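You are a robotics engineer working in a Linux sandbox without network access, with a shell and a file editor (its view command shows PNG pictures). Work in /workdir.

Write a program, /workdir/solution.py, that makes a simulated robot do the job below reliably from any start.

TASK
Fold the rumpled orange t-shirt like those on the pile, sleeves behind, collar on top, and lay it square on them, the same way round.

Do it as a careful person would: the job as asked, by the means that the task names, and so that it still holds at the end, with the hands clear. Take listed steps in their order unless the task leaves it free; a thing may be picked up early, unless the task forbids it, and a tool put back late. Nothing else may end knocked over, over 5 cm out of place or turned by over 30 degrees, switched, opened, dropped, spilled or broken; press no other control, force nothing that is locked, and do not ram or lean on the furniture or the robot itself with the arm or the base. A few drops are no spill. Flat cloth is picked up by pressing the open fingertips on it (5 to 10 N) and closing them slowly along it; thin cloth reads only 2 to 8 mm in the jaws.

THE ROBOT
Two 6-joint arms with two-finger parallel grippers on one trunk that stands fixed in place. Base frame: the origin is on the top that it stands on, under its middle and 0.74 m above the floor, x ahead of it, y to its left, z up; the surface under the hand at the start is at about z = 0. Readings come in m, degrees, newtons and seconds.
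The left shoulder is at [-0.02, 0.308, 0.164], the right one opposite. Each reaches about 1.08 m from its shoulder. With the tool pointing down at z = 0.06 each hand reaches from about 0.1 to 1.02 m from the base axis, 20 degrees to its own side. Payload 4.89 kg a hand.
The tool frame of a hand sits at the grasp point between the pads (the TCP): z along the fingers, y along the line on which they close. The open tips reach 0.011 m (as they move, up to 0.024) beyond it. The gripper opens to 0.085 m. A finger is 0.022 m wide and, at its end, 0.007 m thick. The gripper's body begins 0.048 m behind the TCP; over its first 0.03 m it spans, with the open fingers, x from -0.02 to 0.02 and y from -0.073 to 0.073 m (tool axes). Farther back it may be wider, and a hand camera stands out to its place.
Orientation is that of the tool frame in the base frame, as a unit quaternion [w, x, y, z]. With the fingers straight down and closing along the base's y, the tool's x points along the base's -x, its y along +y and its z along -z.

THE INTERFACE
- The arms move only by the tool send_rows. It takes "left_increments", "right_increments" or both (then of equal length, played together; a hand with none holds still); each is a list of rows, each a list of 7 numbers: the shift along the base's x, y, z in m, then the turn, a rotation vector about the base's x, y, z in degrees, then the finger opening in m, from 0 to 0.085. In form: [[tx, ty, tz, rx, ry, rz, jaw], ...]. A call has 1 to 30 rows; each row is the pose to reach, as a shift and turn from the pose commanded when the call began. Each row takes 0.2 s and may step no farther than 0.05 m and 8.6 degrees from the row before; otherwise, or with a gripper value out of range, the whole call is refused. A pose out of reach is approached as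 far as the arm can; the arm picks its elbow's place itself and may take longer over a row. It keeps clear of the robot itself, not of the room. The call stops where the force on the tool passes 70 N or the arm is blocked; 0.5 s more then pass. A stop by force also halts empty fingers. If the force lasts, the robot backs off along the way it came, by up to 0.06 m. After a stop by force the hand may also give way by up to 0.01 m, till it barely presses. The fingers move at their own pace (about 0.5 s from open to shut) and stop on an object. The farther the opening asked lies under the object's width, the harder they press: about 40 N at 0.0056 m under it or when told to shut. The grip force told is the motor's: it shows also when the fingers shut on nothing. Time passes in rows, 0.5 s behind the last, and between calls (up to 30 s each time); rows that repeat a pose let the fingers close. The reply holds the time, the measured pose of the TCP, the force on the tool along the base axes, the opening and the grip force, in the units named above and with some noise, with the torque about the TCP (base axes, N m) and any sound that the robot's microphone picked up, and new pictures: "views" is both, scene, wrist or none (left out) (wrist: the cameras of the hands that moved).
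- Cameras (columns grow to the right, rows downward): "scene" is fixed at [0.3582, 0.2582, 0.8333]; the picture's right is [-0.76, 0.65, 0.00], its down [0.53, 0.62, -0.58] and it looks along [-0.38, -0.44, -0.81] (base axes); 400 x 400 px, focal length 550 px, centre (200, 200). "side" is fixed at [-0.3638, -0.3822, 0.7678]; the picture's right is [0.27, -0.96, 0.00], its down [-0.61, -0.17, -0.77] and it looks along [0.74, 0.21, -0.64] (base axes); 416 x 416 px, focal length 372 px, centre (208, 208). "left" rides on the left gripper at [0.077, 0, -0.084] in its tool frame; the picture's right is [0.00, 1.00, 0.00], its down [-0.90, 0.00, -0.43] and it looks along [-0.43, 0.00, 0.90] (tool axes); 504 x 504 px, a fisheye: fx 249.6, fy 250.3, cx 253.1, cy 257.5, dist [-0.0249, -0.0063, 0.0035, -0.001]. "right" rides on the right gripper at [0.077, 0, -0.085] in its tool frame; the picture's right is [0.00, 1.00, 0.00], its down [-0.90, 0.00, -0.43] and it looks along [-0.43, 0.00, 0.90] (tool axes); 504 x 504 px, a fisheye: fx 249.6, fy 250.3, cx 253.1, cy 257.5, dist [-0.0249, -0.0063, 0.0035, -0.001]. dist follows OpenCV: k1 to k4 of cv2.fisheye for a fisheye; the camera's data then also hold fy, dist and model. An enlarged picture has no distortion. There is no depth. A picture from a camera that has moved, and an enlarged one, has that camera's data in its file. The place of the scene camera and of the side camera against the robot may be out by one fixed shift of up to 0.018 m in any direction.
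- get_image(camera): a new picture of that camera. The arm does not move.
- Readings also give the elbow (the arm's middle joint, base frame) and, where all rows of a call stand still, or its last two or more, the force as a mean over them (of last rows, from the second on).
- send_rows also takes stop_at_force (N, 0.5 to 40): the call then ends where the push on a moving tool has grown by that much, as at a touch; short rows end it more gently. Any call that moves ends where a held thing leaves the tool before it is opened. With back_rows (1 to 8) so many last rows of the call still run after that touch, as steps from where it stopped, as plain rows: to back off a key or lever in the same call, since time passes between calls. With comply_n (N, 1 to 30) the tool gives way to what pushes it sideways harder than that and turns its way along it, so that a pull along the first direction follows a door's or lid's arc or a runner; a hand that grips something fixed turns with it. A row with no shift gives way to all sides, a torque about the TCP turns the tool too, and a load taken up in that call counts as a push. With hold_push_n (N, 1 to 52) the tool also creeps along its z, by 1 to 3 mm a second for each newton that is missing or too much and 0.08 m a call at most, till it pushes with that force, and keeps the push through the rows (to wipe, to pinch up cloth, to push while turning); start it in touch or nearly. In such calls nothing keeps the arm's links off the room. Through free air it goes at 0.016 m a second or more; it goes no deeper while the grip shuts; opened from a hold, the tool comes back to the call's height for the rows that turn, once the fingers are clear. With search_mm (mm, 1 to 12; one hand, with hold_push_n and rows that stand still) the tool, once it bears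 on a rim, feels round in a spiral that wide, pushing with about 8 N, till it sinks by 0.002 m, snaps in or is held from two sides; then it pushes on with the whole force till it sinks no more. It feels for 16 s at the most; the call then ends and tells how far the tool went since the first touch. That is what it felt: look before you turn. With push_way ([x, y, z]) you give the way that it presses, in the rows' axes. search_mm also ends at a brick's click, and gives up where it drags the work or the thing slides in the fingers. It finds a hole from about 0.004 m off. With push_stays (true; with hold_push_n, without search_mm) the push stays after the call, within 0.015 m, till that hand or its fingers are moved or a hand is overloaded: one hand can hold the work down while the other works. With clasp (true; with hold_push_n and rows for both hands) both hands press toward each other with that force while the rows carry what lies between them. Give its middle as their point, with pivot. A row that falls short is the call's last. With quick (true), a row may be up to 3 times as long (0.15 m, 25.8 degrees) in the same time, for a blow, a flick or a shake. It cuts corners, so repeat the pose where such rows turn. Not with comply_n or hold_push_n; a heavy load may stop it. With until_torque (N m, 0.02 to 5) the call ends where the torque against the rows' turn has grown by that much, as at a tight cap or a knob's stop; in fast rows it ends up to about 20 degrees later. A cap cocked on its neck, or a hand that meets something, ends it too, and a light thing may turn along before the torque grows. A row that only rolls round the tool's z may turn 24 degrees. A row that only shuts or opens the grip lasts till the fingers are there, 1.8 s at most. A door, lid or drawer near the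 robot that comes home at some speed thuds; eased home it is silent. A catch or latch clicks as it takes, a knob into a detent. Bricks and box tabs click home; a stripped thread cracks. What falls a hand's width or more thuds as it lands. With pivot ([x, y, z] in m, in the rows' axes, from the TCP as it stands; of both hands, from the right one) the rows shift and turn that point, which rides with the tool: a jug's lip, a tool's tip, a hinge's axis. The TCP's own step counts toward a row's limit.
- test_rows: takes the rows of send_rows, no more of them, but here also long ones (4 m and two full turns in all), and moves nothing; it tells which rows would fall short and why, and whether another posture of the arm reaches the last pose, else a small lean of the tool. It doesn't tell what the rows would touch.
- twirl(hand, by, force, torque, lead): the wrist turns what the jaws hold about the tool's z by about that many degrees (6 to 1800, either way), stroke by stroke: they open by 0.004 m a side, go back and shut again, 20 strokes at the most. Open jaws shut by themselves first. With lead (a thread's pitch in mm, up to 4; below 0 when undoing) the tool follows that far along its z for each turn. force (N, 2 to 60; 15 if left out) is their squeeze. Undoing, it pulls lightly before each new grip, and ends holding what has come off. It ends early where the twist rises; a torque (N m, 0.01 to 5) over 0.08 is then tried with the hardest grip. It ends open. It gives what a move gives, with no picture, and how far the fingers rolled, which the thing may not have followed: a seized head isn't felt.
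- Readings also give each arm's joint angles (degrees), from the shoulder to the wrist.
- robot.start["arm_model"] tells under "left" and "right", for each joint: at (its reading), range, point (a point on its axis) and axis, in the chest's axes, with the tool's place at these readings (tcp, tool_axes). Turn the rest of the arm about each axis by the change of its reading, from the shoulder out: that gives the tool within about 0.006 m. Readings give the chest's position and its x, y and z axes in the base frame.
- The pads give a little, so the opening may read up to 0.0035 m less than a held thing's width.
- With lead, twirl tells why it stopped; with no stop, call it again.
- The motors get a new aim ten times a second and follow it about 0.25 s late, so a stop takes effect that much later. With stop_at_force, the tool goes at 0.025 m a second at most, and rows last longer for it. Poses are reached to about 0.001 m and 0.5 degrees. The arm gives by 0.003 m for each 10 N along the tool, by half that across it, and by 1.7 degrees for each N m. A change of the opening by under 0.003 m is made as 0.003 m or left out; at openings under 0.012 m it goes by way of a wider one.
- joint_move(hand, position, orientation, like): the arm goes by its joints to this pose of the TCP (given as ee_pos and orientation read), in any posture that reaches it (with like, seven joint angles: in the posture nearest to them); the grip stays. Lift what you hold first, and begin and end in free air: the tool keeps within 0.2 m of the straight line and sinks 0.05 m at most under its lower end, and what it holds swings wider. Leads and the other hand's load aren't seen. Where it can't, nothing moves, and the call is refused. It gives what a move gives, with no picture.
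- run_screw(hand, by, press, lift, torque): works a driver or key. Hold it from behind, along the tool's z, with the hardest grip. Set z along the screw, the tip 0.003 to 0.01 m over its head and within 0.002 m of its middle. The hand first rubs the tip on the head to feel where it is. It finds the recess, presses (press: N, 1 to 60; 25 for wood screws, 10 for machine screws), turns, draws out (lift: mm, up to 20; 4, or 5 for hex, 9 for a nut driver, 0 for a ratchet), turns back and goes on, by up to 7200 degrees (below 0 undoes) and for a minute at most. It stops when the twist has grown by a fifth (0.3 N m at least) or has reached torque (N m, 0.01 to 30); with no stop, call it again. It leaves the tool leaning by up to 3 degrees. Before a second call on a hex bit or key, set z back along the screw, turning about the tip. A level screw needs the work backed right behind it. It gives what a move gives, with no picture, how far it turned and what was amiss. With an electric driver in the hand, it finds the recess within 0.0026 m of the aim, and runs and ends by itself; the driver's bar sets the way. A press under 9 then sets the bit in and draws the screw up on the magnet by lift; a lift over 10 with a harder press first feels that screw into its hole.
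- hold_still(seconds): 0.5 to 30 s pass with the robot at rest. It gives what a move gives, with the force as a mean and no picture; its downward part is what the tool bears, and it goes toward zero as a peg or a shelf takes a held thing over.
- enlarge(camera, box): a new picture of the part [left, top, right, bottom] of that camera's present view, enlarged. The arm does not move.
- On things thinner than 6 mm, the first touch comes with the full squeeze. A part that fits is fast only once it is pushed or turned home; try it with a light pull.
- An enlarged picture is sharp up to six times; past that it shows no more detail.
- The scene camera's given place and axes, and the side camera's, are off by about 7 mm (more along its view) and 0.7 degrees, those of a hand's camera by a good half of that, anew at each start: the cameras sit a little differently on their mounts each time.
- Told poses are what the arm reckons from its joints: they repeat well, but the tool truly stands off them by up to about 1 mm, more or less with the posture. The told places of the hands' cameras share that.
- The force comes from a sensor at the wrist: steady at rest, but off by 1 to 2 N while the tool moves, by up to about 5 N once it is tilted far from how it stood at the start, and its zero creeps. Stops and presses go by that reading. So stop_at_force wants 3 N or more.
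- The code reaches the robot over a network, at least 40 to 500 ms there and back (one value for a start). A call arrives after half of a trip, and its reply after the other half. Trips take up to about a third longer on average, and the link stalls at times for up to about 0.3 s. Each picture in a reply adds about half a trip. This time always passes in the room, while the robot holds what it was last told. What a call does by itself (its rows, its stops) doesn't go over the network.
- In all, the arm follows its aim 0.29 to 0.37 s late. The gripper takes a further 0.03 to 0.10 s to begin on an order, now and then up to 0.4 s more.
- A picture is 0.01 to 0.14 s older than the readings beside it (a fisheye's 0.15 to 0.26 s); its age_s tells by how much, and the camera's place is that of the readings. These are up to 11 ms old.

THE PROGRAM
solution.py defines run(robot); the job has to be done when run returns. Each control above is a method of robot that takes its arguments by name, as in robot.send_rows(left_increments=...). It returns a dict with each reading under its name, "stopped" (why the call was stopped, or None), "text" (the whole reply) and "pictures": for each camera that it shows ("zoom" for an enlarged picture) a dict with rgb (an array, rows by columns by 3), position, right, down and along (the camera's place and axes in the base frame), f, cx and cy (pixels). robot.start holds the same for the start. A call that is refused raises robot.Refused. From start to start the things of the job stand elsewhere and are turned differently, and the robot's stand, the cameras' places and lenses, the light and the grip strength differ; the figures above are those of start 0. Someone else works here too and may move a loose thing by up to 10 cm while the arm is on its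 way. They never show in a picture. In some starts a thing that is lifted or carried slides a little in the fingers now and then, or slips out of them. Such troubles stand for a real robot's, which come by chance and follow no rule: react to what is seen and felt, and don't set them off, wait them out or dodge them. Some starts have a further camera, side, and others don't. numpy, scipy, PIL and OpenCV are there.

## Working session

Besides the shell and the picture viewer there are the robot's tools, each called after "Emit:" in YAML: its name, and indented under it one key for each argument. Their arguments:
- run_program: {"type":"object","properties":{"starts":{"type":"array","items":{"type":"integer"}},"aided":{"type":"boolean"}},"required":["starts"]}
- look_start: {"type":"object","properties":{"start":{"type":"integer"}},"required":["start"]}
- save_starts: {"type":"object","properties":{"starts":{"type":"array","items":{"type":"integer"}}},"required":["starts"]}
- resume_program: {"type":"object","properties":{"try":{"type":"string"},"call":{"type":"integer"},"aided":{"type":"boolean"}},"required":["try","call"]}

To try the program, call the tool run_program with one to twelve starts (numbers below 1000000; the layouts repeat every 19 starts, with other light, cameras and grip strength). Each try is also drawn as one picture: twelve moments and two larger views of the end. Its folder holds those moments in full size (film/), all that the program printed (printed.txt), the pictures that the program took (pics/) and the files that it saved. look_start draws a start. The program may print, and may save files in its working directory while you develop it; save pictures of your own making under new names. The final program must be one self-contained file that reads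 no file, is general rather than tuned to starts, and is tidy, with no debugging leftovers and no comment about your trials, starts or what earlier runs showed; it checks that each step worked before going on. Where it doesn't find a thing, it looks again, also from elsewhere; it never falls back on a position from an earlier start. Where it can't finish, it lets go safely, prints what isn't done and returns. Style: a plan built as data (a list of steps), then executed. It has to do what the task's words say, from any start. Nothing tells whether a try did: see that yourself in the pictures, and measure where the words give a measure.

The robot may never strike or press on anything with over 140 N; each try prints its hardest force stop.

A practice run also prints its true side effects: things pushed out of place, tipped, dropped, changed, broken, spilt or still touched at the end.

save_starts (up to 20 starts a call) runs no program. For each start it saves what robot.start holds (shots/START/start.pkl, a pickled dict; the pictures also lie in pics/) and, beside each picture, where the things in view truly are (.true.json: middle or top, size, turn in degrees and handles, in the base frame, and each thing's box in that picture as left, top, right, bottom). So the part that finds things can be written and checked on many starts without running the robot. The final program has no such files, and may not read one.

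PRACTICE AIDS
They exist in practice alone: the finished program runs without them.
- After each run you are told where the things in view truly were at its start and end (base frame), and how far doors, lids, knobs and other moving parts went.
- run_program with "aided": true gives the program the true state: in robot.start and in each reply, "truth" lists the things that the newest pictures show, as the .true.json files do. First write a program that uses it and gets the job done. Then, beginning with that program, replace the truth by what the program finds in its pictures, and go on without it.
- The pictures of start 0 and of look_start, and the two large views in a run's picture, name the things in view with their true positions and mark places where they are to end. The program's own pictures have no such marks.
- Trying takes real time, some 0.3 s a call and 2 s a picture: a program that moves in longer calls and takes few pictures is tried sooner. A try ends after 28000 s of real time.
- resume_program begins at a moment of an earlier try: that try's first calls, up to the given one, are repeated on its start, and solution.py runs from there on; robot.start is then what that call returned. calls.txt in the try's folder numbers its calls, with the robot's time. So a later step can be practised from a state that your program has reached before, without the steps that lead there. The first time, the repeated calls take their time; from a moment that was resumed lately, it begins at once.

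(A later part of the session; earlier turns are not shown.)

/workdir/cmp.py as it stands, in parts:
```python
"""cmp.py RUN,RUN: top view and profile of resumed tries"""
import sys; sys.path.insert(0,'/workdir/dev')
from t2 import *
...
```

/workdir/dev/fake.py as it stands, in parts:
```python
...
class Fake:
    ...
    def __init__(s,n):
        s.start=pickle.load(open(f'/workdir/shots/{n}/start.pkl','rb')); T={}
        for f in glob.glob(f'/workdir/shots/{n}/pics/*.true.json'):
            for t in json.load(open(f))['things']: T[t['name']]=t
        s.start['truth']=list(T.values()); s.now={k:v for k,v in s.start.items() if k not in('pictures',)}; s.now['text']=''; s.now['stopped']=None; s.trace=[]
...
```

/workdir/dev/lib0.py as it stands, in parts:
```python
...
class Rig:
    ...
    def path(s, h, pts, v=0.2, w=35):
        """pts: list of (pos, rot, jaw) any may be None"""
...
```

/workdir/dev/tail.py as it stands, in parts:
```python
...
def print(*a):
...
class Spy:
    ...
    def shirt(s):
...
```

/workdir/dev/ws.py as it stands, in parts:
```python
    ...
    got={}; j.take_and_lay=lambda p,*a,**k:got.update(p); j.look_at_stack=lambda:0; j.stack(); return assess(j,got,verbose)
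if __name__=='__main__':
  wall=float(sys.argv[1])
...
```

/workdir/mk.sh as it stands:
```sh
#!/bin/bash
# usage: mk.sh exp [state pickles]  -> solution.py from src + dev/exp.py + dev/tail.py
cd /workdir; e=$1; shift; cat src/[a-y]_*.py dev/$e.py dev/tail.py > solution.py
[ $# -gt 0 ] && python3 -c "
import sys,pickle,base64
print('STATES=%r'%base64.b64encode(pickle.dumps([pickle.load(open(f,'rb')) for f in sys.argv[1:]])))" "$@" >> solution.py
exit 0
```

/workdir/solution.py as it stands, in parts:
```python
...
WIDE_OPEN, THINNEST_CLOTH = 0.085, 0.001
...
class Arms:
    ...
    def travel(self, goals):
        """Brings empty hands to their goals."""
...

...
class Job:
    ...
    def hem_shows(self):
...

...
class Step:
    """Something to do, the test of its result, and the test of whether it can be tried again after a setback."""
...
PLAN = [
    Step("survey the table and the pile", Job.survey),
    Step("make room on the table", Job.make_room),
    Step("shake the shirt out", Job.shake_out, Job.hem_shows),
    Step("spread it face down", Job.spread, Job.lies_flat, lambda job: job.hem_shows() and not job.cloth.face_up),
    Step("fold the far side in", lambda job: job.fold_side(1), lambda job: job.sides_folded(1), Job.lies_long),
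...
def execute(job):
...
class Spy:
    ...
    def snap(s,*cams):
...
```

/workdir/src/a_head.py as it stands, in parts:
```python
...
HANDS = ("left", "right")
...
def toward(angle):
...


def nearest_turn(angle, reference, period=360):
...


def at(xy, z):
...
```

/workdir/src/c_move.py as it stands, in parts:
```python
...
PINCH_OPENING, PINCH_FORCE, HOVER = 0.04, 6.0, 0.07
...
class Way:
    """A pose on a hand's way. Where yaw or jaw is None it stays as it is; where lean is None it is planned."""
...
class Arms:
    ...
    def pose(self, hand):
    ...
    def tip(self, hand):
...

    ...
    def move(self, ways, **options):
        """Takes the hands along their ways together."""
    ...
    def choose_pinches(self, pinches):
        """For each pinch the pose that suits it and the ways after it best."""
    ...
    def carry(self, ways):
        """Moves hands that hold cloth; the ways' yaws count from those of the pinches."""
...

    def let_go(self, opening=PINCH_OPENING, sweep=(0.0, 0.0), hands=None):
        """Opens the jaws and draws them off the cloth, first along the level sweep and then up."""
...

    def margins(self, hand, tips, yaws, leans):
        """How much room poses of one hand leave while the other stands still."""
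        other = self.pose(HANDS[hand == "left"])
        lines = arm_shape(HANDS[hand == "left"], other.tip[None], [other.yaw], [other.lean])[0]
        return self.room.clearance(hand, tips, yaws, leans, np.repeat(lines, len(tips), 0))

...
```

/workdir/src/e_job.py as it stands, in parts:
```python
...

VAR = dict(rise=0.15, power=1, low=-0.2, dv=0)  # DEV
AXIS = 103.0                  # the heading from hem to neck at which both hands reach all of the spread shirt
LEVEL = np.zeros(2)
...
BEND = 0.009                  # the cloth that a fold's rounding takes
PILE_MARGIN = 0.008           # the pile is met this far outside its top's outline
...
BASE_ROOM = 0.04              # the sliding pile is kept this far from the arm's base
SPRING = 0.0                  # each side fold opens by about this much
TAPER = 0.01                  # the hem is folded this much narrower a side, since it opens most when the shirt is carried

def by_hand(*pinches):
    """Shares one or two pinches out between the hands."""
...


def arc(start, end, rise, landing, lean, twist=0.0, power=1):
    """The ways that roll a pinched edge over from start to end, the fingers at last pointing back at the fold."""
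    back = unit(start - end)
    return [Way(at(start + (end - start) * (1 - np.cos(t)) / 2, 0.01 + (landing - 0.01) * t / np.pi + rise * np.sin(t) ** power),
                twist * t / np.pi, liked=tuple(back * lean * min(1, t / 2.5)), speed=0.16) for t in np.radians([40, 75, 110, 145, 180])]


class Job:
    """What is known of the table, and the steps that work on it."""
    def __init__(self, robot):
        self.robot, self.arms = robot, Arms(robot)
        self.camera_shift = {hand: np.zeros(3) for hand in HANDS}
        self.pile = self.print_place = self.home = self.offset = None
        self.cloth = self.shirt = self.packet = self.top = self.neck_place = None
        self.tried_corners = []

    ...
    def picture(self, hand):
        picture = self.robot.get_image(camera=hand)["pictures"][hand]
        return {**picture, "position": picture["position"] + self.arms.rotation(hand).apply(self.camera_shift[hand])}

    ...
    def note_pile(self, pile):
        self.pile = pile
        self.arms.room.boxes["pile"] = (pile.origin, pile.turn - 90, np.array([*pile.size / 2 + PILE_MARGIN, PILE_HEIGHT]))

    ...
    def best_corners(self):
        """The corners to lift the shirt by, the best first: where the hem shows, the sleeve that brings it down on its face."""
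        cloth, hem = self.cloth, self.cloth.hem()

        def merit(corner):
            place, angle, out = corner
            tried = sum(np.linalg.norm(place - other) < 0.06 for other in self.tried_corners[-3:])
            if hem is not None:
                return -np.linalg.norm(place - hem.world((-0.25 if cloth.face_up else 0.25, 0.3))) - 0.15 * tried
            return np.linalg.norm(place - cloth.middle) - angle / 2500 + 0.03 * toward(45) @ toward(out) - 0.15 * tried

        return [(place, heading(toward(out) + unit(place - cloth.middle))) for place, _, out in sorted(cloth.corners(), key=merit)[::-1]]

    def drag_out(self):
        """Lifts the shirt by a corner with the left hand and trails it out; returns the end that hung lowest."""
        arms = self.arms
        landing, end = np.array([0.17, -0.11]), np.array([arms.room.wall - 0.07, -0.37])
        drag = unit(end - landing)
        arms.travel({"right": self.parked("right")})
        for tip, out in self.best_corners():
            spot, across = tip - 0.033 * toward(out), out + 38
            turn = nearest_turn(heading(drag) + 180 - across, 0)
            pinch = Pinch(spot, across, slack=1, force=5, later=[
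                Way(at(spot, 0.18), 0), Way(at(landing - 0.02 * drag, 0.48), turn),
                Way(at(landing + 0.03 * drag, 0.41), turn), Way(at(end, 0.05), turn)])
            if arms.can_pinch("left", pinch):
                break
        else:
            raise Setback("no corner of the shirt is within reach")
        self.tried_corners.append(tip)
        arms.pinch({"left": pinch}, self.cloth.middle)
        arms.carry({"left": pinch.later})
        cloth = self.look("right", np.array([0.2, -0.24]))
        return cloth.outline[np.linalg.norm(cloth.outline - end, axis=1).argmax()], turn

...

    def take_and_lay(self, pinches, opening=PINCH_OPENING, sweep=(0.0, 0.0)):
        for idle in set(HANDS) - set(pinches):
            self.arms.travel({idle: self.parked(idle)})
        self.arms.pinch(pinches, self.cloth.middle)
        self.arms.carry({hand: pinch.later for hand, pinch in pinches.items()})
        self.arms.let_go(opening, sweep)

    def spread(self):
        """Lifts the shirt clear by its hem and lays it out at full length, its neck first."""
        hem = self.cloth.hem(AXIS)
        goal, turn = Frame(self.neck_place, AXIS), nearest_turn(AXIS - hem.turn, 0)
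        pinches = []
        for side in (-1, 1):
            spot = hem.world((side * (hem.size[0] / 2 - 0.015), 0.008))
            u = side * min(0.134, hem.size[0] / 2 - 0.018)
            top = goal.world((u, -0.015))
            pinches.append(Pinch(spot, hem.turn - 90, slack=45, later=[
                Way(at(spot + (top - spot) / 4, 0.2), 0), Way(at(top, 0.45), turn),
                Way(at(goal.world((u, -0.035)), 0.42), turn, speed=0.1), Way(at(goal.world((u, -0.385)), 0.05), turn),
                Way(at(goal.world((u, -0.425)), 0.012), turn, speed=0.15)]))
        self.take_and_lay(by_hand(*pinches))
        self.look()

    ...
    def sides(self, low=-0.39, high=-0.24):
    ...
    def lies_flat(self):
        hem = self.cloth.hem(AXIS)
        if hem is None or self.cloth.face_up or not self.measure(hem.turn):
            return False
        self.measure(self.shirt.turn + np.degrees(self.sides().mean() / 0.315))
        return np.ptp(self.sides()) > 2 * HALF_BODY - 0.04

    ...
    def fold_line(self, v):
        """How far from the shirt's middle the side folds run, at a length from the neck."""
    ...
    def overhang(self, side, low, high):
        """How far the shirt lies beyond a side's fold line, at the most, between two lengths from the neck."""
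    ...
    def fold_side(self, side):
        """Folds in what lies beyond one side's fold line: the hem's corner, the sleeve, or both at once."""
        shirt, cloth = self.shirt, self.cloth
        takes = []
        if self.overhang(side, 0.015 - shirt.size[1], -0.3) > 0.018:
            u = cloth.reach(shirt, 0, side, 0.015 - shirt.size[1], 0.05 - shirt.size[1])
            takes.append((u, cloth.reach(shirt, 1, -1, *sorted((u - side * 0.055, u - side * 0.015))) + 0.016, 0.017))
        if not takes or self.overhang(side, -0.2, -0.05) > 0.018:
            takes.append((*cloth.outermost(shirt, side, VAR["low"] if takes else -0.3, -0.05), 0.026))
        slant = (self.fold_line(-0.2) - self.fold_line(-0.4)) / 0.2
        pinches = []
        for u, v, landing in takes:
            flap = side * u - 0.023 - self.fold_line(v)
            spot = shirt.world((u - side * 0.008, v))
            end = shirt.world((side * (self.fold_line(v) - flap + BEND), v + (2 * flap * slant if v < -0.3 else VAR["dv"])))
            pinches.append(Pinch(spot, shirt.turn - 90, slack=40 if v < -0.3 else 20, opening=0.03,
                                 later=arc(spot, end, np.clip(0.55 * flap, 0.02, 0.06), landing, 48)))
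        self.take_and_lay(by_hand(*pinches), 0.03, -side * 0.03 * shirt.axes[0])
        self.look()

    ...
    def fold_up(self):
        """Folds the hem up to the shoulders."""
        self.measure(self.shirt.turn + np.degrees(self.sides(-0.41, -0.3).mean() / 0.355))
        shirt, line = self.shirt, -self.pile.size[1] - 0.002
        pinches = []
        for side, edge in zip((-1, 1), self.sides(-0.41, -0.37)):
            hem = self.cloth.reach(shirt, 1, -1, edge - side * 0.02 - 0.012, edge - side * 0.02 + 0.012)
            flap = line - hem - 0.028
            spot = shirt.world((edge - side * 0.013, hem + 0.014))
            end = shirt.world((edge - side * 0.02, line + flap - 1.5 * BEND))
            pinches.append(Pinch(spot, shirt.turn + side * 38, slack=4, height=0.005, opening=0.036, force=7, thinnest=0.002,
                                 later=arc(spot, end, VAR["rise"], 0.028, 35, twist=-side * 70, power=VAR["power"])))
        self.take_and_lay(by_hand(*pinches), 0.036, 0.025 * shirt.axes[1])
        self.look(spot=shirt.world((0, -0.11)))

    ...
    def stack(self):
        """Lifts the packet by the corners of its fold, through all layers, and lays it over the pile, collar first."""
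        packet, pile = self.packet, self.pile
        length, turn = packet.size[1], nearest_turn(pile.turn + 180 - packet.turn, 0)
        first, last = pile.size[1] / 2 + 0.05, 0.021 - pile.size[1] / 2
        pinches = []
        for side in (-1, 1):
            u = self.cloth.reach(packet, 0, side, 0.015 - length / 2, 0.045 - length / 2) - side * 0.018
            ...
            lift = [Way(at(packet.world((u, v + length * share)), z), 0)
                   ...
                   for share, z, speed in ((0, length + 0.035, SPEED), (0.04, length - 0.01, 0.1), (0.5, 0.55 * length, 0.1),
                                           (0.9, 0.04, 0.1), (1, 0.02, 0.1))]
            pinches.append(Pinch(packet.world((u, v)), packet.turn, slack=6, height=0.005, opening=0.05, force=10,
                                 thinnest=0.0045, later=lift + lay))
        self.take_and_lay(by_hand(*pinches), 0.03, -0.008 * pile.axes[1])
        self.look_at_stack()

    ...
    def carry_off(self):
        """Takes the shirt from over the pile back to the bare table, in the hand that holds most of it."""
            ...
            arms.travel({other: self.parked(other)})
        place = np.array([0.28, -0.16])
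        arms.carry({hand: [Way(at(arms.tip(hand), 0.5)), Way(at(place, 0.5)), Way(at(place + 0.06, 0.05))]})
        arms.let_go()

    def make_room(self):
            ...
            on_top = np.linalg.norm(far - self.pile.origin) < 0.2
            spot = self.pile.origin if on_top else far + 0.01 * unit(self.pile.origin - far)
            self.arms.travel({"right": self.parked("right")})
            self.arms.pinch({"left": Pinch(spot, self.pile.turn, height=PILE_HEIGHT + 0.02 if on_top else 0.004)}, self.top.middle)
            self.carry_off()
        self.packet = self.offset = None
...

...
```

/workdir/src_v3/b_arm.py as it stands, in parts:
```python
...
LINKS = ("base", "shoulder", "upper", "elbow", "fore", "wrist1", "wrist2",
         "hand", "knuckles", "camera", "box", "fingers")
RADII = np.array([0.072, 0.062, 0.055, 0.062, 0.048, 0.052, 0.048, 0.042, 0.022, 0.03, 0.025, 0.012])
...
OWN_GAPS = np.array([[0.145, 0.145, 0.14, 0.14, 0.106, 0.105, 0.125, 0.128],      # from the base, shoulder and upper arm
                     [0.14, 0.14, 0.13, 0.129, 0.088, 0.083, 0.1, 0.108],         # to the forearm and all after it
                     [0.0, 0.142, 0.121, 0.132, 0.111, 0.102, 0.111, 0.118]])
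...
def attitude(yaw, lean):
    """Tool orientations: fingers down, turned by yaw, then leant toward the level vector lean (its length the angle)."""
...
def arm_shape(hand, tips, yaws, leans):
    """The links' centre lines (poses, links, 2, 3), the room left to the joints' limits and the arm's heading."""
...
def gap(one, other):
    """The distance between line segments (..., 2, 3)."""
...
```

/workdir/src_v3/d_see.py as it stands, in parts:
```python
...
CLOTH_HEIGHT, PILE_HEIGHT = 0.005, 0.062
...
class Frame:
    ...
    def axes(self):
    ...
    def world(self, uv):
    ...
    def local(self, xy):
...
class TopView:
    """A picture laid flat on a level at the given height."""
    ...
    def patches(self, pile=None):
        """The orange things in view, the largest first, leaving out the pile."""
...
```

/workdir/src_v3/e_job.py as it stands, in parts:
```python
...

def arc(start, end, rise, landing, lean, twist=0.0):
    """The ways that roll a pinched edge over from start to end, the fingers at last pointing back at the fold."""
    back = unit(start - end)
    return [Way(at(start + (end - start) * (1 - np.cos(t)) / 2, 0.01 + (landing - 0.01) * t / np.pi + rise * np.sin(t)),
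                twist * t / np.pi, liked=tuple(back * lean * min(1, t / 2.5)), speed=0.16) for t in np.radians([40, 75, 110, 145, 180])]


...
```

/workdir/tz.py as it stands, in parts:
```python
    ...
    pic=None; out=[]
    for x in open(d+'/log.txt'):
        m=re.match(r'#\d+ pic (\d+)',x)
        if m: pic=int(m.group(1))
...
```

```bash
cd /workdir; cat > /tmp/l2.py <<'EOF'
import sys,re; sys.path[:0]=['/workdir/dev','/workdir']
import glob,pickle
exec(''.join(open(f).read() for f in sorted(glob.glob('/workdir/src/[a-e]_*.py'))))
import fake
np.set_printoptions(precision=3,suppress=True)
def load(run,k):
    st=pickle.load(open(f'{run}/state_{k}.pkl','rb'))[1]; j=Job(fake.Fake(0))
    for a,v in st.items():
        if isinstance(v,tuple) and isinstance(v[0],str): v=globals()[v[0]](**v[1])
        if a=='room': j.arms.room=v
        elif a!='call': setattr(j,a,v)
    for x in open(run+'/log.txt'):
        m=re.match(r'#\d+ pic (\d+)',x)
        if m: pic=int(m.group(1))
        if x.startswith(f'MARK {k} '): break
    p,T=pickle.load(open(f'{run}/p{pic:03d}_right.pkl','rb'))
    p['position']=p['position']+attitude(0,[0,0])[0].apply(j.camera_shift['right'])
    j.cloth=TopView(p,CLOTH_HEIGHT).patches(j.pile)[0]; j.note_pile(j.pile)
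    return j
def tal(j,P,*a):
    poses=j.arms.choose_pinches(P)
    plan,least=j.arms.plan({h:[replace(w,yaw=poses[h].yaw+w.yaw) for w in P[h].later] for h in P},{**{h:j.arms.pose(h) for h in HANDS},**poses})
    L=lambda w:(j.shirt.axes@w.lean).round().astype(int)
    print(*[f'{h[0]} uv {j.shirt.local(P[h].spot)} yaw {nearest_turn(poses[h].yaw-j.shirt.turn,0,180):.0f} lean {L(plan[h][0])}->{L(plan[h][-1])}' for h in P],'least %.3f'%least,end=' | ')
Job.take_and_lay=tal; Job.look=lambda *a,**k:0
if __name__=='__main__':
  for run in sorted(glob.glob('/workdir/runs/029_*')+glob.glob('/workdir/runs/030_*')):
    VAR['low']=-0.105 if "'low': -0.105" in open(run+'/log.txt').read() else -0.2
    for k,side in ((4,-1),):
        try: j=load(run,k)
        except Exception as e: continue
        print(run[-3:],'%.2f'%j.arms.room.wall,end=' '); j.fold_side(side)
        m=re.search(r'reaches \[\[(.*)\], \[(.*)\]\] line (\S+)',open(run+'/log.txt').read()); r=eval(m.group(1 if side<0 else 2)); print(r[0]-int(1e3*float(m.group(3)))+10,r[-2]-int(1e3*float(m.group(3))))
EOF
python3 /tmp/l2.py
```

```text
114 0.60 l uv [-0.19  -0.107] yaw -20 lean [ -8 -23]->[-41   2] r uv [-0.144 -0.414] yaw 40 lean [-15  18]->[-33   0] least 0.017 | -3 -8
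115 0.60 l uv [-0.208 -0.141] yaw -20 lean [ -8 -23]->[-43  -6] r uv [-0.148 -0.416] yaw 40 lean [-10  12]->[-33   0] least 0.020 | -7 1
116 0.65 l uv [-0.197 -0.152] yaw -20 lean [ -8 -23]->[-43  -5] r uv [-0.158 -0.42 ] yaw -0 lean [ 0 16]->[-41   2] least 0.020 | 6 5
117 0.60 l uv [-0.188 -0.125] yaw -20 lean [ -8 -23]->[-41   2] r uv [-0.149 -0.403] yaw 20 lean [-11  30]->[-33   0] least 0.019 | -14 -4
118 0.60 l uv [-0.18  -0.149] yaw -20 lean [ -8 -23]->[-43  -7] r uv [-0.147 -0.421] yaw 20 lean [-11  30]->[-41   1] least 0.011 | -23 -12
119 0.60 l uv [-0.198 -0.14 ] yaw -20 lean [ -8 -23]->[-43  -6] r uv [-0.143 -0.414] yaw 40 lean [-15  18]->[-41   2] least 0.018 | -20 -3
120 0.64 l uv [-0.188 -0.153] yaw -20 lean [ -8 -23]->[-43  -6] r uv [-0.146 -0.409] yaw 0 lean [ 0 32]->[-41   2] least 0.017 | -5 -5
121 0.59 l uv [-0.183 -0.119] yaw -20 lean [ -8 -23]->[-43  -5] r uv [-0.147 -0.409] yaw 20 lean [-11  30]->[-33   1] least 0.018 | 9 -4
122 0.65 l uv [-0.204 -0.153] yaw -20 lean [ -8 -23]->[-43  -6] r uv [-0.149 -0.427] yaw 40 lean [-10  12]->[-41   1] least 0.022 | 3 7
123 0.60 l uv [-0.183 -0.098] yaw -20 lean [ -8 -23]->[-39  10] r uv [-0.155 -0.414] yaw 40 lean [-15  18]->[-33   0] least 0.018 | -18 -4
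124 0.60 l uv [-0.18  -0.097] yaw -20 lean [ -8 -23]->[-41   3] r uv [-0.154 -0.413] yaw 40 lean [-15  18]->[-33   1] least 0.026 | 1 -3
125 0.60 l uv [-0.201 -0.155] yaw -20 lean [-11 -30]->[-43  -6] r uv [-0.154 -0.419] yaw 40 lean [-15  18]->[-33   0] least 0.020 | -9 2
126 0.60 l uv [-0.184 -0.09 ] yaw -20 lean [ -5 -15]->[-41   3] r uv [-0.144 -0.41 ] yaw 40 lean [-10  12]->[-33   1] least 0.026 | -10 -4
127 0.65 l uv [-0.189 -0.133] yaw -20 lean [ -5 -15]->[-43  -6] r uv [-0.145 -0.418] yaw 0 lean [ 0 24]->[-41   2] least 0.020 | 5 -1
128 0.59 l uv [-0.18 -0.09] yaw -20 lean [ -8 -23]->[-41   2] r uv [-0.143 -0.415] yaw 40 lean [-10  12]->[-41   2] least 0.015 | -21 -15
129 0.65 l uv [-0.187 -0.131] yaw 0 lean [  0 -16]->[-41   1] r uv [-0.146 -0.419] yaw 20 lean [-5 15]->[-41   1] least 0.020 | -2 -2
130 0.65 l uv [-0.182 -0.094] yaw 0 lean [  0 -16]->[-41   1] r uv [-0.138 -0.412] yaw -40 lean [-21 -25]->[-43  -6] least 0.021 | 11 5
131 0.65 l uv [-0.186 -0.087] yaw -20 lean [ -5 -15]->[-41   2] r uv [-0.149 -0.412] yaw 40 lean [-10  12]->[-41   2] least 0.028 | -6 -5
132 0.60 l uv [-0.177 -0.09 ] yaw -20 lean [ -8 -23]->[-41   2] r uv [-0.149 -0.41 ] yaw 40 lean [-15  18]->[-33   0] least 0.030 | -5 -15
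134 0.60 l uv [-0.195 -0.102] yaw -20 lean [ -8 -23]->[-41   3] r uv [-0.166 -0.409] yaw 40 lean [-10  12]->[-33   1] least 0.022 | -5 -4
140 0.60 l uv [-0.185 -0.091] yaw -20 lean [ -5 -15]->[-41   3] r uv [-0.149 -0.414] yaw 40 lean [-15  18]->[-33   1] least 0.015 | -32 -12
143 0.60 l uv [-0.186 -0.098] yaw -20 lean [ -8 -23]->[-41   3] r uv [-0.15  -0.423] yaw 40 lean [-15  18]->[-33   1] least 0.030 | -15 -2
144 0.60 l uv [-0.183 -0.088] yaw -20 lean [ -8 -23]->[-41   2] r uv [-0.148 -0.413] yaw 40 lean [-15  18]->[-33   0] least 0.023 | -11 -12
```

```bash
cd /workdir; grep -B1 -A1 "robot's body" runs/029_*/log.txt runs/030_*/log.txt | cut -c1-230; cat > /tmp/l3.py <<'EOF'
exec(open('/tmp/l2.py').read().split("def tal")[0])
def tal(j,P,*a):
    poses=j.arms.choose_pinches(P); q=poses['right']
    lines,room,sw=arm_shape('right',q.tip[None],[q.yaw],[q.lean])
    G=(gap(lines[:, :3, None], lines[:, None, 4:]) - OWN_GAPS)[0]
    o=np.dstack(np.unravel_index(np.argsort(G.ravel()),G.shape))[0][:4]
    print(q.tip,round(q.yaw),q.lean.round(),'room %.3f'%room[0],[(LINKS[a],LINKS[b+4],round(float(G[a,b]),3)) for a,b in o])
Job.take_and_lay=tal; Job.look=lambda *a,**k:0
for run in sorted(glob.glob('/workdir/runs/029_*')+glob.glob('/workdir/runs/030_*')):
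    VAR['low']=-0.105 if "'low': -0.105" in open(run+'/log.txt').read() else -0.2
    try: j=load(run,4)
    except Exception as e: continue
    print(run[-3:],'BODY' if "robot's body" in open(run+'/log.txt').read() else '    ',end=' '); j.fold_side(-1)
EOF
python3 /tmp/l3.py
```

```text
runs/029_start115/log.txt-#51 t=117.0 real=20 cpu=0.8 n=17 L [0.114, -0.197, 0.03] F[0.1, -0.6, 2.9] w0.03 g0.7 R [0.241, -0.461, 0.041] F[0.1, 0.0, -0.8] w0.0297 g0.1 
runs/029_start115/log.txt:   ! right hand out of reach, approached as far as the arm can: row 17 (row 17: the arm would meet the robot's body; short by 0.011 m and 1.0 degrees)
runs/029_start115/log.txt-#52 t=118.6 real=17 cpu=0.0 n=4 L [0.114, -0.198, 0.029] F[-1.1, 1.0, 6.9] w0.03 g0.3 R [0.241, -0.461, 0.033] F[-0.4, -0.1, -0.6] w0.0297 g0.1 
--
runs/030_start128/log.txt-#48 t=111.7 real=9 cpu=1.5 n=17 L [0.12, -0.147, 0.028] F[1.2, 0.2, 0.4] w0.03 g0.1 R [0.242, -0.466, 0.035] F[-0.8, -1.0, 1.1] w0.03 g0.1 
runs/030_start128/log.txt:   ! right hand out of reach, approached as far as the arm can: row 17 (row 17: the arm would meet the robot's body; short by 0.006 m and 0.0 degrees)
runs/030_start128/log.txt-#49 t=113.2 real=14 cpu=0.0 n=4 L [0.12, -0.148, 0.026] F[0.3, 1.4, 7.4] w0.0304 g0.5 R [0.242, -0.466, 0.032] F[-1.0, -1.1, 0.9] w0.03 g0.1 
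--
runs/030_start134/log.txt-#60 t=137.0 real=11 cpu=1.4 n=17 L [0.126, -0.162, 0.03] F[-2.1, 1.1, 3.7] w0.0299 g0.5 R [0.24, -0.464, 0.042] F[0.1, 0.5, 1.2] w0.0302 g0.0 
runs/030_start134/log.txt:   ! right hand out of reach, approached as far as the arm can: row 17 (row 17: the arm would meet the robot's body; short by 0.012 m and 1.0 degrees)
runs/030_start134/log.txt-Setback: an arm did not get through: too little room
--
runs/030_start134/log.txt-#68 t=157.2 real=36 cpu=0.1 n=12 R [0.238, -0.465, 0.034] F[0.3, 1.0, 1.4] w0.0302 g0.0 
runs/030_start134/log.txt:   ! right hand out of reach, approached as far as the arm can: row 12 (row 12: the arm would meet the robot's body; short by 0.004 m and 1.0 degrees)
runs/030_start134/log.txt-#69 t=158.9 real=19 cpu=0.0 n=4 L [0.132, -0.167, 0.03] F[-2.6, 2.6, 6.9] w0.0299 g0.1 R [0.238, -0.465, 0.031] F[0.0, 0.8, 1.2] w0.0302 g0.0 
114      [ 0.248 -0.463  0.004] -36 [-19.  14.] room 0.090 [('upper', 'camera', 0.031), ('shoulder', 'camera', 0.045), ('upper', 'wrist1', 0.05), ('upper', 'wrist2', 0.055)]
115 BODY [ 0.236 -0.458  0.004] -36 [-13.   9.] room 0.046 [('upper', 'camera', -0.0), ('upper', 'wrist1', 0.011), ('shoulder', 'camera', 0.012), ('upper', 'wrist2', 0.016)]
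116      [ 0.254 -0.464  0.004] 105 [-4. 15.] room 0.012 [('upper', 'wrist1', 0.006), ('upper', 'wrist2', 0.012), ('upper', 'box', 0.015), ('base', 'wrist1', 0.015)]
117      [ 0.24  -0.474  0.004] -55 [-18.  26.] room 0.107 [('upper', 'camera', 0.027), ('shoulder', 'camera', 0.046), ('base', 'fingers', 0.064), ('upper', 'wrist1', 0.066)]
118      [ 0.234 -0.463  0.004] -57 [-17.  27.] room 0.095 [('upper', 'camera', 0.013), ('shoulder', 'camera', 0.032), ('upper', 'wrist1', 0.055), ('base', 'fingers', 0.056)]
119      [ 0.246 -0.459  0.004] -36 [-19.  14.] room 0.086 [('upper', 'camera', 0.026), ('shoulder', 'camera', 0.041), ('upper', 'wrist1', 0.048), ('upper', 'wrist2', 0.052)]
120      [ 0.259 -0.457  0.004] -76 [-7. 31.] room 0.087 [('upper', 'camera', 0.011), ('shoulder', 'camera', 0.027), ('upper', 'wrist1', 0.048), ('upper', 'wrist2', 0.055)]
121      [ 0.237 -0.461  0.004] -55 [-18.  26.] room 0.099 [('upper', 'camera', 0.017), ('shoulder', 'camera', 0.036), ('base', 'fingers', 0.058), ('upper', 'wrist1', 0.058)]
122      [ 0.253 -0.463  0.004] -37 [-13.  10.] room 0.060 [('upper', 'camera', 0.015), ('upper', 'wrist1', 0.024), ('upper', 'wrist2', 0.029), ('shoulder', 'camera', 0.03)]
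123      [ 0.237 -0.471  0.004] -36 [-20.  14.] room 0.083 [('upper', 'camera', 0.027), ('shoulder', 'camera', 0.039), ('upper', 'wrist1', 0.044), ('base', 'camera', 0.049)]
124      [ 0.238 -0.463  0.004] -34 [-20.  13.] room 0.082 [('upper', 'camera', 0.025), ('shoulder', 'camera', 0.038), ('upper', 'wrist1', 0.044), ('upper', 'wrist2', 0.049)]
125      [ 0.233 -0.459  0.004] -36 [-20.  14.] room 0.075 [('upper', 'camera', 0.017), ('shoulder', 'camera', 0.029), ('upper', 'wrist1', 0.038), ('upper', 'wrist2', 0.043)]
126      [ 0.248 -0.461  0.004] -34 [-13.   9.] room 0.056 [('upper', 'camera', 0.012), ('upper', 'wrist1', 0.02), ('upper', 'wrist2', 0.025), ('shoulder', 'camera', 0.025)]
127      [ 0.264 -0.462  0.004] -76 [-6. 23.] room 0.069 [('upper', 'camera', 0.006), ('shoulder', 'camera', 0.022), ('upper', 'wrist1', 0.032), ('upper', 'wrist2', 0.038)]
128 BODY [ 0.236 -0.462  0.004] -35 [-13.   9.] room 0.047 [('upper', 'camera', 0.003), ('upper', 'wrist1', 0.012), ('shoulder', 'camera', 0.014), ('upper', 'wrist2', 0.017)]
129      [ 0.261 -0.463  0.004] -57 [-9. 13.] room 0.058 [('upper', 'camera', 0.004), ('upper', 'wrist1', 0.022), ('shoulder', 'camera', 0.023), ('upper', 'wrist2', 0.027)]
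130      [ 0.262 -0.455  0.004] 63 [-14. -29.] room 0.049 [('upper', 'wrist1', 0.014), ('upper', 'wrist2', 0.015), ('base', 'wrist1', 0.024), ('shoulder', 'wrist2', 0.024)]
131      [ 0.257 -0.457  0.004] -36 [-13.   9.] room 0.062 [('upper', 'camera', 0.016), ('upper', 'wrist1', 0.026), ('upper', 'wrist2', 0.031), ('shoulder', 'camera', 0.031)]
132      [ 0.238 -0.456  0.004] -36 [-20.  14.] room 0.079 [('upper', 'camera', 0.019), ('shoulder', 'camera', 0.033), ('upper', 'wrist1', 0.041), ('upper', 'wrist2', 0.046)]
134 BODY [ 0.234 -0.461  0.004] -35 [-13.   9.] room 0.044 [('upper', 'camera', 0.001), ('upper', 'wrist1', 0.01), ('shoulder', 'camera', 0.011), ('upper', 'wrist2', 0.015)]
140      [ 0.247 -0.461  0.004] -35 [-20.  14.] room 0.088 [('upper', 'camera', 0.03), ('shoulder', 'camera', 0.044), ('upper', 'wrist1', 0.049), ('upper', 'wrist2', 0.054)]
143      [ 0.239 -0.466  0.004] -35 [-20.  14.] room 0.083 [('upper', 'camera', 0.026), ('shoulder', 'camera', 0.039), ('upper', 'wrist1', 0.045), ('upper', 'wrist2', 0.05)]
144      [ 0.238 -0.457  0.004] -36 [-19.  14.] room 0.079 [('upper', 'camera', 0.019), ('shoulder', 'camera', 0.033), ('upper', 'wrist1', 0.041), ('upper', 'wrist2', 0.046)]
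```

```bash
cd /workdir; cp -r src src_v4; sed -i 's/\[0.14, 0.14, 0.13, 0.129, 0.088, 0.083, 0.1, 0.108\]/[0.14, 0.14, 0.13, 0.129, 0.088, 0.101, 0.1, 0.108]/' src/b_arm.py; cat >> /tmp/l3.py <<'EOF'
EOF
sed -i "s/    print(q.tip,round/    m=j.arms.margins('right',q.tip[None],[q.yaw],[q.lean]); print('%.3f'%m[0],(['joint','own','mast','other','wall','table']+list(j.arms.room.boxes))[np.argmin(np.array(j.arms.room.margins)[:,0])],end=' '); print(q.tip,round/" /tmp/l3.py; python3 /tmp/l3.py | cut -c1-150
```

```text
114      0.027 own [ 0.248 -0.463  0.004] -36 [-19.  14.] room 0.090 [('shoulder', 'camera', 0.027), ('upper', 'camera', 0.031), ('upper', 'wrist1', 0
115 BODY -0.006 own [ 0.236 -0.458  0.004] -36 [-13.   9.] room 0.046 [('shoulder', 'camera', -0.006), ('upper', 'camera', -0.0), ('upper', 'wrist1', 
116      0.006 own [ 0.254 -0.464  0.004] 105 [-4. 15.] room 0.012 [('upper', 'wrist1', 0.006), ('upper', 'wrist2', 0.012), ('upper', 'box', 0.015), (
117      0.027 own [ 0.24  -0.474  0.004] -55 [-18.  26.] room 0.107 [('upper', 'camera', 0.027), ('shoulder', 'camera', 0.028), ('base', 'fingers', 0
118      0.013 own [ 0.234 -0.463  0.004] -57 [-17.  27.] room 0.095 [('upper', 'camera', 0.013), ('shoulder', 'camera', 0.014), ('upper', 'wrist1', 0
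119      0.023 own [ 0.246 -0.459  0.004] -36 [-19.  14.] room 0.086 [('shoulder', 'camera', 0.023), ('upper', 'camera', 0.026), ('upper', 'wrist1', 0
120      0.018 pile [ 0.259 -0.457  0.004] -56 [-18.  27.] room 0.114 [('upper', 'camera', 0.034), ('shoulder', 'camera', 0.035), ('upper', 'wrist1', 
121      0.017 own [ 0.237 -0.461  0.004] -55 [-18.  26.] room 0.099 [('upper', 'camera', 0.017), ('shoulder', 'camera', 0.018), ('base', 'fingers', 0
122      -0.006 pile [ 0.253 -0.463  0.004] -37 [-13.  10.] room 0.060 [('shoulder', 'camera', 0.012), ('upper', 'camera', 0.015), ('upper', 'wrist1',
123      0.021 own [ 0.237 -0.471  0.004] -36 [-20.  14.] room 0.083 [('shoulder', 'camera', 0.021), ('upper', 'camera', 0.027), ('upper', 'wrist1', 0
124      0.020 own [ 0.238 -0.463  0.004] -34 [-20.  13.] room 0.082 [('shoulder', 'camera', 0.02), ('upper', 'camera', 0.025), ('upper', 'wrist1', 0.
125      0.011 own [ 0.233 -0.459  0.004] -56 [-18.  26.] room 0.093 [('upper', 'camera', 0.011), ('shoulder', 'camera', 0.012), ('base', 'fingers', 0
126      0.027 own [ 0.248 -0.461  0.004] -34 [-20.  14.] room 0.089 [('shoulder', 'camera', 0.027), ('upper', 'camera', 0.031), ('upper', 'wrist1', 0
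127      0.007 own [ 0.264 -0.462  0.004] -56 [-9. 13.] room 0.060 [('upper', 'camera', 0.007), ('shoulder', 'camera', 0.008), ('upper', 'wrist1', 0.0
128 BODY -0.004 own [ 0.236 -0.462  0.004] -35 [-13.   9.] room 0.047 [('shoulder', 'camera', -0.004), ('upper', 'camera', 0.003), ('upper', 'wrist1',
129      0.002 pile [ 0.261 -0.463  0.004] -57 [-9. 13.] room 0.058 [('upper', 'camera', 0.004), ('shoulder', 'camera', 0.005), ('upper', 'wrist1', 0.
130      0.014 own [ 0.262 -0.455  0.004] 63 [-14. -29.] room 0.049 [('upper', 'wrist1', 0.014), ('upper', 'wrist2', 0.015), ('base', 'wrist1', 0.024)
131      0.013 own [ 0.257 -0.457  0.004] -36 [-13.   9.] room 0.062 [('shoulder', 'camera', 0.013), ('upper', 'camera', 0.016), ('upper', 'wrist1', 0
132      0.015 own [ 0.238 -0.456  0.004] -36 [-20.  14.] room 0.079 [('shoulder', 'camera', 0.015), ('upper', 'camera', 0.019), ('upper', 'wrist1', 0
134 BODY -0.007 own [ 0.234 -0.461  0.004] -35 [-13.   9.] room 0.044 [('shoulder', 'camera', -0.007), ('upper', 'camera', 0.001), ('upper', 'wrist1',
140      0.026 own [ 0.247 -0.461  0.004] -35 [-20.  14.] room 0.088 [('shoulder', 'camera', 0.026), ('upper', 'camera', 0.03), ('upper', 'wrist1', 0.
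143      0.021 own [ 0.239 -0.466  0.004] -35 [-20.  14.] room 0.083 [('shoulder', 'camera', 0.021), ('upper', 'camera', 0.026), ('upper', 'wrist1', 0
144      0.015 own [ 0.238 -0.457  0.004] -36 [-19.  14.] room 0.079 [('shoulder', 'camera', 0.015), ('upper', 'camera', 0.019), ('upper', 'wrist1', 0
```

```bash
cd /workdir; cat > /tmp/l4.py <<'EOF'
exec(open('/tmp/l2.py').read().split("def tal")[0])
def tal(j,P,*a):
    q=j.arms.choose_pinches(P)['right']; R=j.arms.room
    for lean in (q.lean,[-17,12],[-20,14],[-26,18]):
        lines=arm_shape('right',q.tip[None],[q.yaw],[lean])[0]; middle,turn,half=R.boxes['pile']
        ends = np.concatenate([lines[:, 4:-1], lines[:, 4:-1].mean(2, keepdims=True)], 2); shift = ends[..., :2] - middle
        beyond = np.stack([np.abs(shift @ toward(turn)), np.abs(shift @ toward(turn + 90)), ends[..., 2]], -1) - half
        d = (np.linalg.norm(np.maximum(beyond, 0), axis=-1) + np.minimum(beyond.max(-1), 0)).min(2)[0]-RADII[4:-1]
        print('  ',np.round(lean),dict(zip(LINKS[7:-1],d[3:].round(3).tolist())),ends[0,4].round(3).tolist()[:2])
Job.take_and_lay=tal; Job.look=lambda *a,**k:0
for run in ('029_start115','030_start128','029_start122'):
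    j=load('/workdir/runs/'+run,4); print(run,j.pile.world(j.pile.size/2*[-1,1]),j.pile.world(j.pile.size/2*[-1,-1]),j.neck_place); j.fold_side(-1)
EOF
python3 /tmp/l4.py
```

```text
029_start115 [ 0.232 -0.517] [ 0.028 -0.561] [ 0.28  -0.015]
   [-13.   9.] {'hand': 0.011, 'knuckles': -0.001, 'camera': 0.06, 'box': 0.052} [[0.284, -0.431, 0.083], [0.225, -0.512, 0.083]]
   [-17  12] {'hand': 0.01, 'knuckles': -0.003, 'camera': 0.057, 'box': 0.053} [[0.29, -0.434, 0.081], [0.231, -0.515, 0.081]]
   [-20  14] {'hand': 0.01, 'knuckles': -0.004, 'camera': 0.055, 'box': 0.054} [[0.294, -0.437, 0.079], [0.235, -0.518, 0.08]]
   [-26  18] {'hand': 0.01, 'knuckles': -0.009, 'camera': 0.053, 'box': 0.057} [[0.301, -0.442, 0.074], [0.243, -0.523, 0.075]]
030_start128 [ 0.232 -0.54 ] [ 0.025 -0.555] [ 0.277 -0.015]
   [-14.  20.] {'hand': 0.01, 'knuckles': 0.001, 'camera': 0.06, 'box': 0.035} [[0.297, -0.461, 0.079], [0.214, -0.518, 0.079]]
   [-17  12] {'hand': 0.023, 'knuckles': 0.014, 'camera': 0.073, 'box': 0.045} [[0.301, -0.45, 0.075], [0.22, -0.508, 0.087]]
   [-20  14] {'hand': 0.021, 'knuckles': 0.011, 'camera': 0.07, 'box': 0.046} [[0.304, -0.452, 0.072], [0.224, -0.511, 0.086]]
   [-26  18] {'hand': 0.02, 'knuckles': 0.005, 'camera': 0.066, 'box': 0.049} [[0.311, -0.457, 0.065], [0.233, -0.517, 0.084]]
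029_start122 [ 0.252 -0.505] [ 0.044 -0.546] [ 0.3   -0.015]
   [-13.  10.] {'hand': 0.001, 'knuckles': -0.001, 'camera': 0.053, 'box': 0.046} [[0.301, -0.437, 0.083], [0.242, -0.517, 0.083]]
   [-17  12] {'hand': 0.0, 'knuckles': -0.002, 'camera': 0.05, 'box': 0.047} [[0.307, -0.44, 0.081], [0.247, -0.52, 0.082]]
   [-20  14] {'hand': 0.001, 'knuckles': -0.004, 'camera': 0.049, 'box': 0.048} [[0.311, -0.443, 0.079], [0.251, -0.523, 0.08]]
   [-26  18] {'hand': 0.003, 'knuckles': -0.009, 'camera': 0.048, 'box': 0.05} [[0.318, -0.448, 0.073], [0.259, -0.528, 0.075]]
```

```bash
cd /workdir; python3 - <<'EOF'
def sub(f,*pairs):
    s=open(f).read()
    for a,b in pairs:
        assert s.count(a)==1,(s.count(a),a)
        s=s.replace(a,b)
    open(f,'w').write(s)
sub('src/c_move.py',
('''    def margins(self, hand, tips''','''    def tip_over(self, sweep):
        """Lets go of an upright edge: the jaws open along the level sweep, and the trailing finger lays the edge flat."""
        poses = {hand: self.pose(hand) for hand in self.holding}
        self.holding = {}
        stages = ((0.13, 0.001, 0.016, 0.015), (0.33, 0.003, 0.028, 0.02), (1, 0.006, 0.028, 0.04), (1, 0.076, 0.028, 0.15))
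        self.move({hand: [Way(pose.tip + at(share * sweep, rise), jaw=jaw, liked=tuple(pose.lean), speed=speed)
                          for share, rise, jaw, speed in stages] for hand, pose in poses.items()})

    def margins(self, hand, tips'''))
sub('src/e_job.py',
('VAR = dict(rise=0.15, power=1, low=-0.2, dv=0)  # DEV\n',''),
('SPRING = 0.0                  #','SPRING = 0.002                #'),
('TAPER = 0.01 ','COLLAR = 0.01                 # the collar\'s points stand this far out of a folded shirt\'s rectangle\nTAPER = 0.01 '),
('twist=0.0, power=1):','twist=0.0):'),
('rise * np.sin(t) ** power)','rise * np.sin(t))'),
('self.cloth = self.shirt = self.packet = self.top = self.neck_place = None','self.cloth = self.shirt = self.packet = self.top = self.neck_place = self.sleeve = None'),
('np.array([*pile.size / 2 + PILE_MARGIN, PILE_HEIGHT]))','at(pile.size / 2 + PILE_MARGIN, PILE_HEIGHT - 0.008))'),
('''        """The corners to lift the shirt by, the best first: where the hem shows, the sleeve that brings it down on its face."""
        cloth, hem = self.cloth, self.cloth.hem()
''','''        """The corners to lift the shirt by, the best first: if its place is known, the sleeve that brings it down on its face."""
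        cloth, hem = self.cloth, self.cloth.hem()
        sleeve = self.sleeve if hem is None else hem.world((-0.25 if cloth.face_up else 0.25, 0.3))
'''),
('''            if hem is not None:
                return -np.linalg.norm(place - hem.world((-0.25 if cloth.face_up else 0.25, 0.3))) - 0.15 * tried
''','''            if sleeve is not None:
                return -np.linalg.norm(place - sleeve) - 0.15 * tried
'''),
('''        self.tried_corners.append(tip)
''','''        self.tried_corners.append(tip)
        self.sleeve = None
'''),
('''    def take_and_lay(self, pinches, opening=PINCH_OPENING, sweep=(0.0, 0.0)):
        for idle''','''    def take_and_carry(self, *pinches):
        pinches = by_hand(*pinches)
        for idle'''),
('''        self.arms.let_go(opening, sweep)
''',''),
('''        self.take_and_lay(by_hand(*pinches))
''','''        self.take_and_carry(*pinches)
        self.arms.let_go()
'''),
('''        return np.ptp(self.sides()) >''','''        self.sleeve = self.shirt.world((0.25, -0.06))
        return np.ptp(self.sides()) >'''),
('''VAR["low"] if takes else''','''-0.105 if takes else'''),
('''        pinches = []
        for u, v, landing in takes:
            flap = side * u - 0.023 - self.fold_line(v)
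''','''        beyond = self.overhang(-side, -0.2, -0.07)
        amends = np.clip(beyond - 0.007, 0, 0.01) if beyond < 0.03 else 0
        pinches = []
        for u, v, landing in takes:
            line = self.fold_line(v) - amends
            flap = side * u - 0.023 - line
'''),
('''(side * (self.fold_line(v) - flap + BEND), v + (2 * flap * slant if v < -0.3 else VAR["dv"])))''','''(side * (line - flap + BEND), v + 2 * flap * slant * (v < -0.3)))'''),
('''        self.take_and_lay(by_hand(*pinches), 0.03, -side * 0.03 * shirt.axes[0])
''','''        self.take_and_carry(*pinches)
        self.arms.let_go(0.03, -side * 0.03 * shirt.axes[0])
'''),
('-self.pile.size[1] - 0.002','-self.pile.size[1] - COLLAR'),
('''VAR["rise"], 0.028, 35, twist=-side * 70, power=VAR["power"])))
        self.take_and_lay(by_hand(*pinches), 0.036, 0.025 * shirt.axes[1])
''','''0.14, 0.028, 35, twist=-side * 70)))
        self.take_and_carry(*pinches)
        self.arms.let_go(0.036, 0.025 * shirt.axes[1])
'''),
('0.05, 0.021 - pile.size[1] / 2','0.05, 0.039 - length / 2'),
('(0.9, 0.04, 0.1), (1, 0.02, 0.1))]','(0.9, 0.044, 0.1), (1, 0.024, 0.1))]'),
('''        self.take_and_lay(by_hand(*pinches), 0.03, -0.008 * pile.axes[1])
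''','''        self.sleeve = None
        self.take_and_carry(*pinches)
        self.arms.tip_over(-0.03 * pile.axes[1])
'''),
('''        place = np.array([0.28, -0.16])
        arms.carry({hand: [Way(at(arms.tip(hand), 0.5)), Way(at(place, 0.5)), Way(at(place + 0.06, 0.05))]})
        arms.let_go()
''','''        landing, end = np.array([0.2, -0.2]), np.array([arms.room.wall - 0.15, -0.1])
        arms.carry({hand: [Way(at(arms.tip(hand), 0.25)), Way(at(landing, 0.5)), Way(at(landing, 0.41)), Way(at(end, 0.05))]})
        arms.let_go()
        return end
'''),
('''spot = self.pile.origin if on_top else''','''spot = self.pile.world((-0.06, 0.05)) if on_top else'''),
('''self.top.middle)
            self.carry_off()''','''self.top.middle)
            self.sleeve = self.carry_off()'''),
)
EOF
grep -n "take_and_lay" src/*.py dev/fake2.py; ./mk.sh e19; time bash /tmp/all.sh; cat dev/fake2.py
```

```text
== 0 t=232
== 1 t=229
== 2 t=229
== 3 t=233
== 4 t=232
== 5 t=234
== 6 t=230
== 7 t=237
== 8 t=230
== 9 t=233
== 10 t=232
== 11 t=239
== 12 t=234
== 13 t=229
== 14 t=230
== 15 t=228
== 16 t=227
== 17 t=231
== 18 t=231
"""kinematic fake with drawn pictures: the cloth jumps to the ideal state after each release"""
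import numpy as np, cv2, sys
import fake, solution as S
from cam import ray
from scipy.spatial.transform import Rotation as Rot
class Fake2(fake.Fake):
    def __init__(s,n):
        super().__init__(n); T=s.start['truth']; s.stage=0; s.closed=set()
        sh=[t for t in T if t['name']=='orange t-shirt'][0]; s.heap=S.Frame(np.array(sh['centre'][:2]),S.heading(np.subtract(sh['neck'],sh['centre']))-187)
        P=[t for t in T if 'folded' in t['name']]; t=max(P,key=lambda t:t['centre'][2]) if P else dict(centre=[0.15,-0.68,0],yaw=-90)
        K={0:(.121,-.683,-106),1:(.153,-.624,-79),2:(.146,-.652,-75),3:(.17,-.738,-104),4:(.109,-.682,-88),5:(.098,-.648,-105),6:(.121,-.662,-83),7:(.063,-.622,-89),8:(.169,-.613,-80),9:(.116,-.72,-80),10:(.081,-.676,-69),11:(.076,-.643,-70),12:(.074,-.666,-83),13:(.159,-.631,-98),14:(.143,-.638,-86),15:(.194,-.648,-69),16:(.226,-.602,-71),17:(.157,-.645,-91)}
        if n in K: t=dict(centre=K[n],yaw=K[n][2])
        s.pile=S.Frame(np.array(t['centre'][:2]),t['yaw']+90); s.W=0.65 if n in (2,6,8,13,15,16,17) else 0.6; s.edge=0.015 if n in (3,9) else s.W-0.535; s.job=None
    def send_rows(s,views='none',**kw):
        r=super().send_rows(views,**kw)
        c={h for h in S.HANDS if r[h+'_width']<0.005}
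        if 'right' in s.closed and 'right' not in c: s.stage+=1
        s.closed=c; return r
    def shape(s):
        if s.stage==0 and not s.closed: return s.heap.world([(-.11,.085),(-.01,.1),(.1,.03),(.11,-.04),(.03,-.11),(-.04,-.1)]),False
        if s.stage==0: return np.array([(s.W-.07,-.37),(.27,-.36),(.17,-.17),(.27,-.13),(.33,-.15)]),False
        F=S.Frame(s.job.neck_place,S.AXIS); neck=[(-u,v) for u,v in S.NECKLINE[::-1]]+[tuple(p) for p in S.NECKLINE]
        if s.stage==1: return S.Frame(np.array([s.W-.32,-.045]),S.AXIS).world([(-.24,0),(.24,0),(.16,-.08),(.152,-.27),(-.152,-.27),(-.16,-.08)]),False
        full=np.array([(.145,-.047),(.19,-.09),(.205,-.13),(.19,-.18),(.163,-.175),(.148,-.43)]); fl=lambda v:(s.job.fold_line(v)+0.005,v); cut=np.array([fl(-.025),fl(-.12),fl(-.43)])
        if s.stage<5: return F.world(neck+list(full if s.stage==2 else cut)+list(((full if s.stage<4 else cut)*[-1,1])[::-1])),False
        if s.stage==5: return F.world(neck+[fl(-.025),fl(-.12),fl(-.22),(-fl(-.22)[0],-.22),(-fl(-.12)[0],-.12),(-fl(0)[0],-.025)]),False
        return None,False
    def get_image(s,camera):
        p=dict(s.start['pictures'][camera]); w,x,y,z=s.now[camera+'_orientation']; R=Rot.from_quat([x,y,z,w])
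        p.update(position=s.now[camera+'_ee_pos']+R.apply([.077,0,-.085]),right=R.apply([0,1,0]),down=R.apply([-.903,0,-.43]),along=R.apply([-.43,0,.903]))
        uv=np.stack(np.meshgrid(np.arange(504.),np.arange(504.)),-1); d=ray(p,uv); X=p['position']+d*(-p['position'][2]/np.minimum(d[...,2],-1e-3))[...,None]
        im=np.zeros((504,504,3),np.uint8); im[:]=(140,165,145); im[X[...,0]>s.W]=(170,165,150)
        im[(abs(X[...,0]-s.W+.32)<.06)&(X[...,1]>s.edge)]=30; im[(abs(X[...,0]-s.W+.1)<.1)&(X[...,1]>s.edge+.1)]=190
        def poly(P,z,c):
            P=np.vstack([np.linspace(a,b,12) for a,b in zip(P,np.roll(P,-1,0))]); q=S.pixels(p,np.c_[P,np.full(len(P),z)])
            if abs(q).max()<3000: cv2.fillPoly(im,[(q*16).astype(np.int32)],c,cv2.LINE_AA,4)
        P,_=s.shape()
        if P is not None: poly(P,0.005,(205,125,45))
        if s.job.home is not None: s.pile=s.job.pile
        poly(s.pile.world([(-.086,-.107),(.086,-.107),(.086,.107),(-.086,.107)]),0.062,(205,125,45)); poly(s.pile.world([(-.04,-.06),(.04,-.06),(.04,-.05),(-.04,-.05)]),0.062,(150,60,170))
        p['rgb']=im; return dict(s.now,pictures={camera:p})
real	2m45.602s
user	5m19.924s
sys	0m4.893s
```

```bash
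cd /workdir; cat > dev/e22.py <<'EOF'

def profile(j):
    a=j.pile.turn-90
    j.arms.travel({"right":Way(at(j.pile.origin+0.14*toward(a),0.15),a,-44*toward(a),WIDE_OPEN)}); j.robot.snap('right')

def trial(robot,fake=False):
    globals()['SETBACKS']=5
    j=Job(robot); h=int(1e4*sum(np.abs(robot.start['left_ee_pos']+robot.start['right_ee_pos'])))
    off=h%2; print('VARIANT',{'off':off})
    if off and not fake:
        PLAN[9:]=[Step('take off',Job.make_room),Step('shake again',Job.shake_out,lambda j:j.hem_shows() and not j.cloth.face_up)]
    execute(j)
EOF
./mk.sh e22; python3 -c "import ast;ast.parse(open('solution.py').read())"
```

```text
(no output)
```

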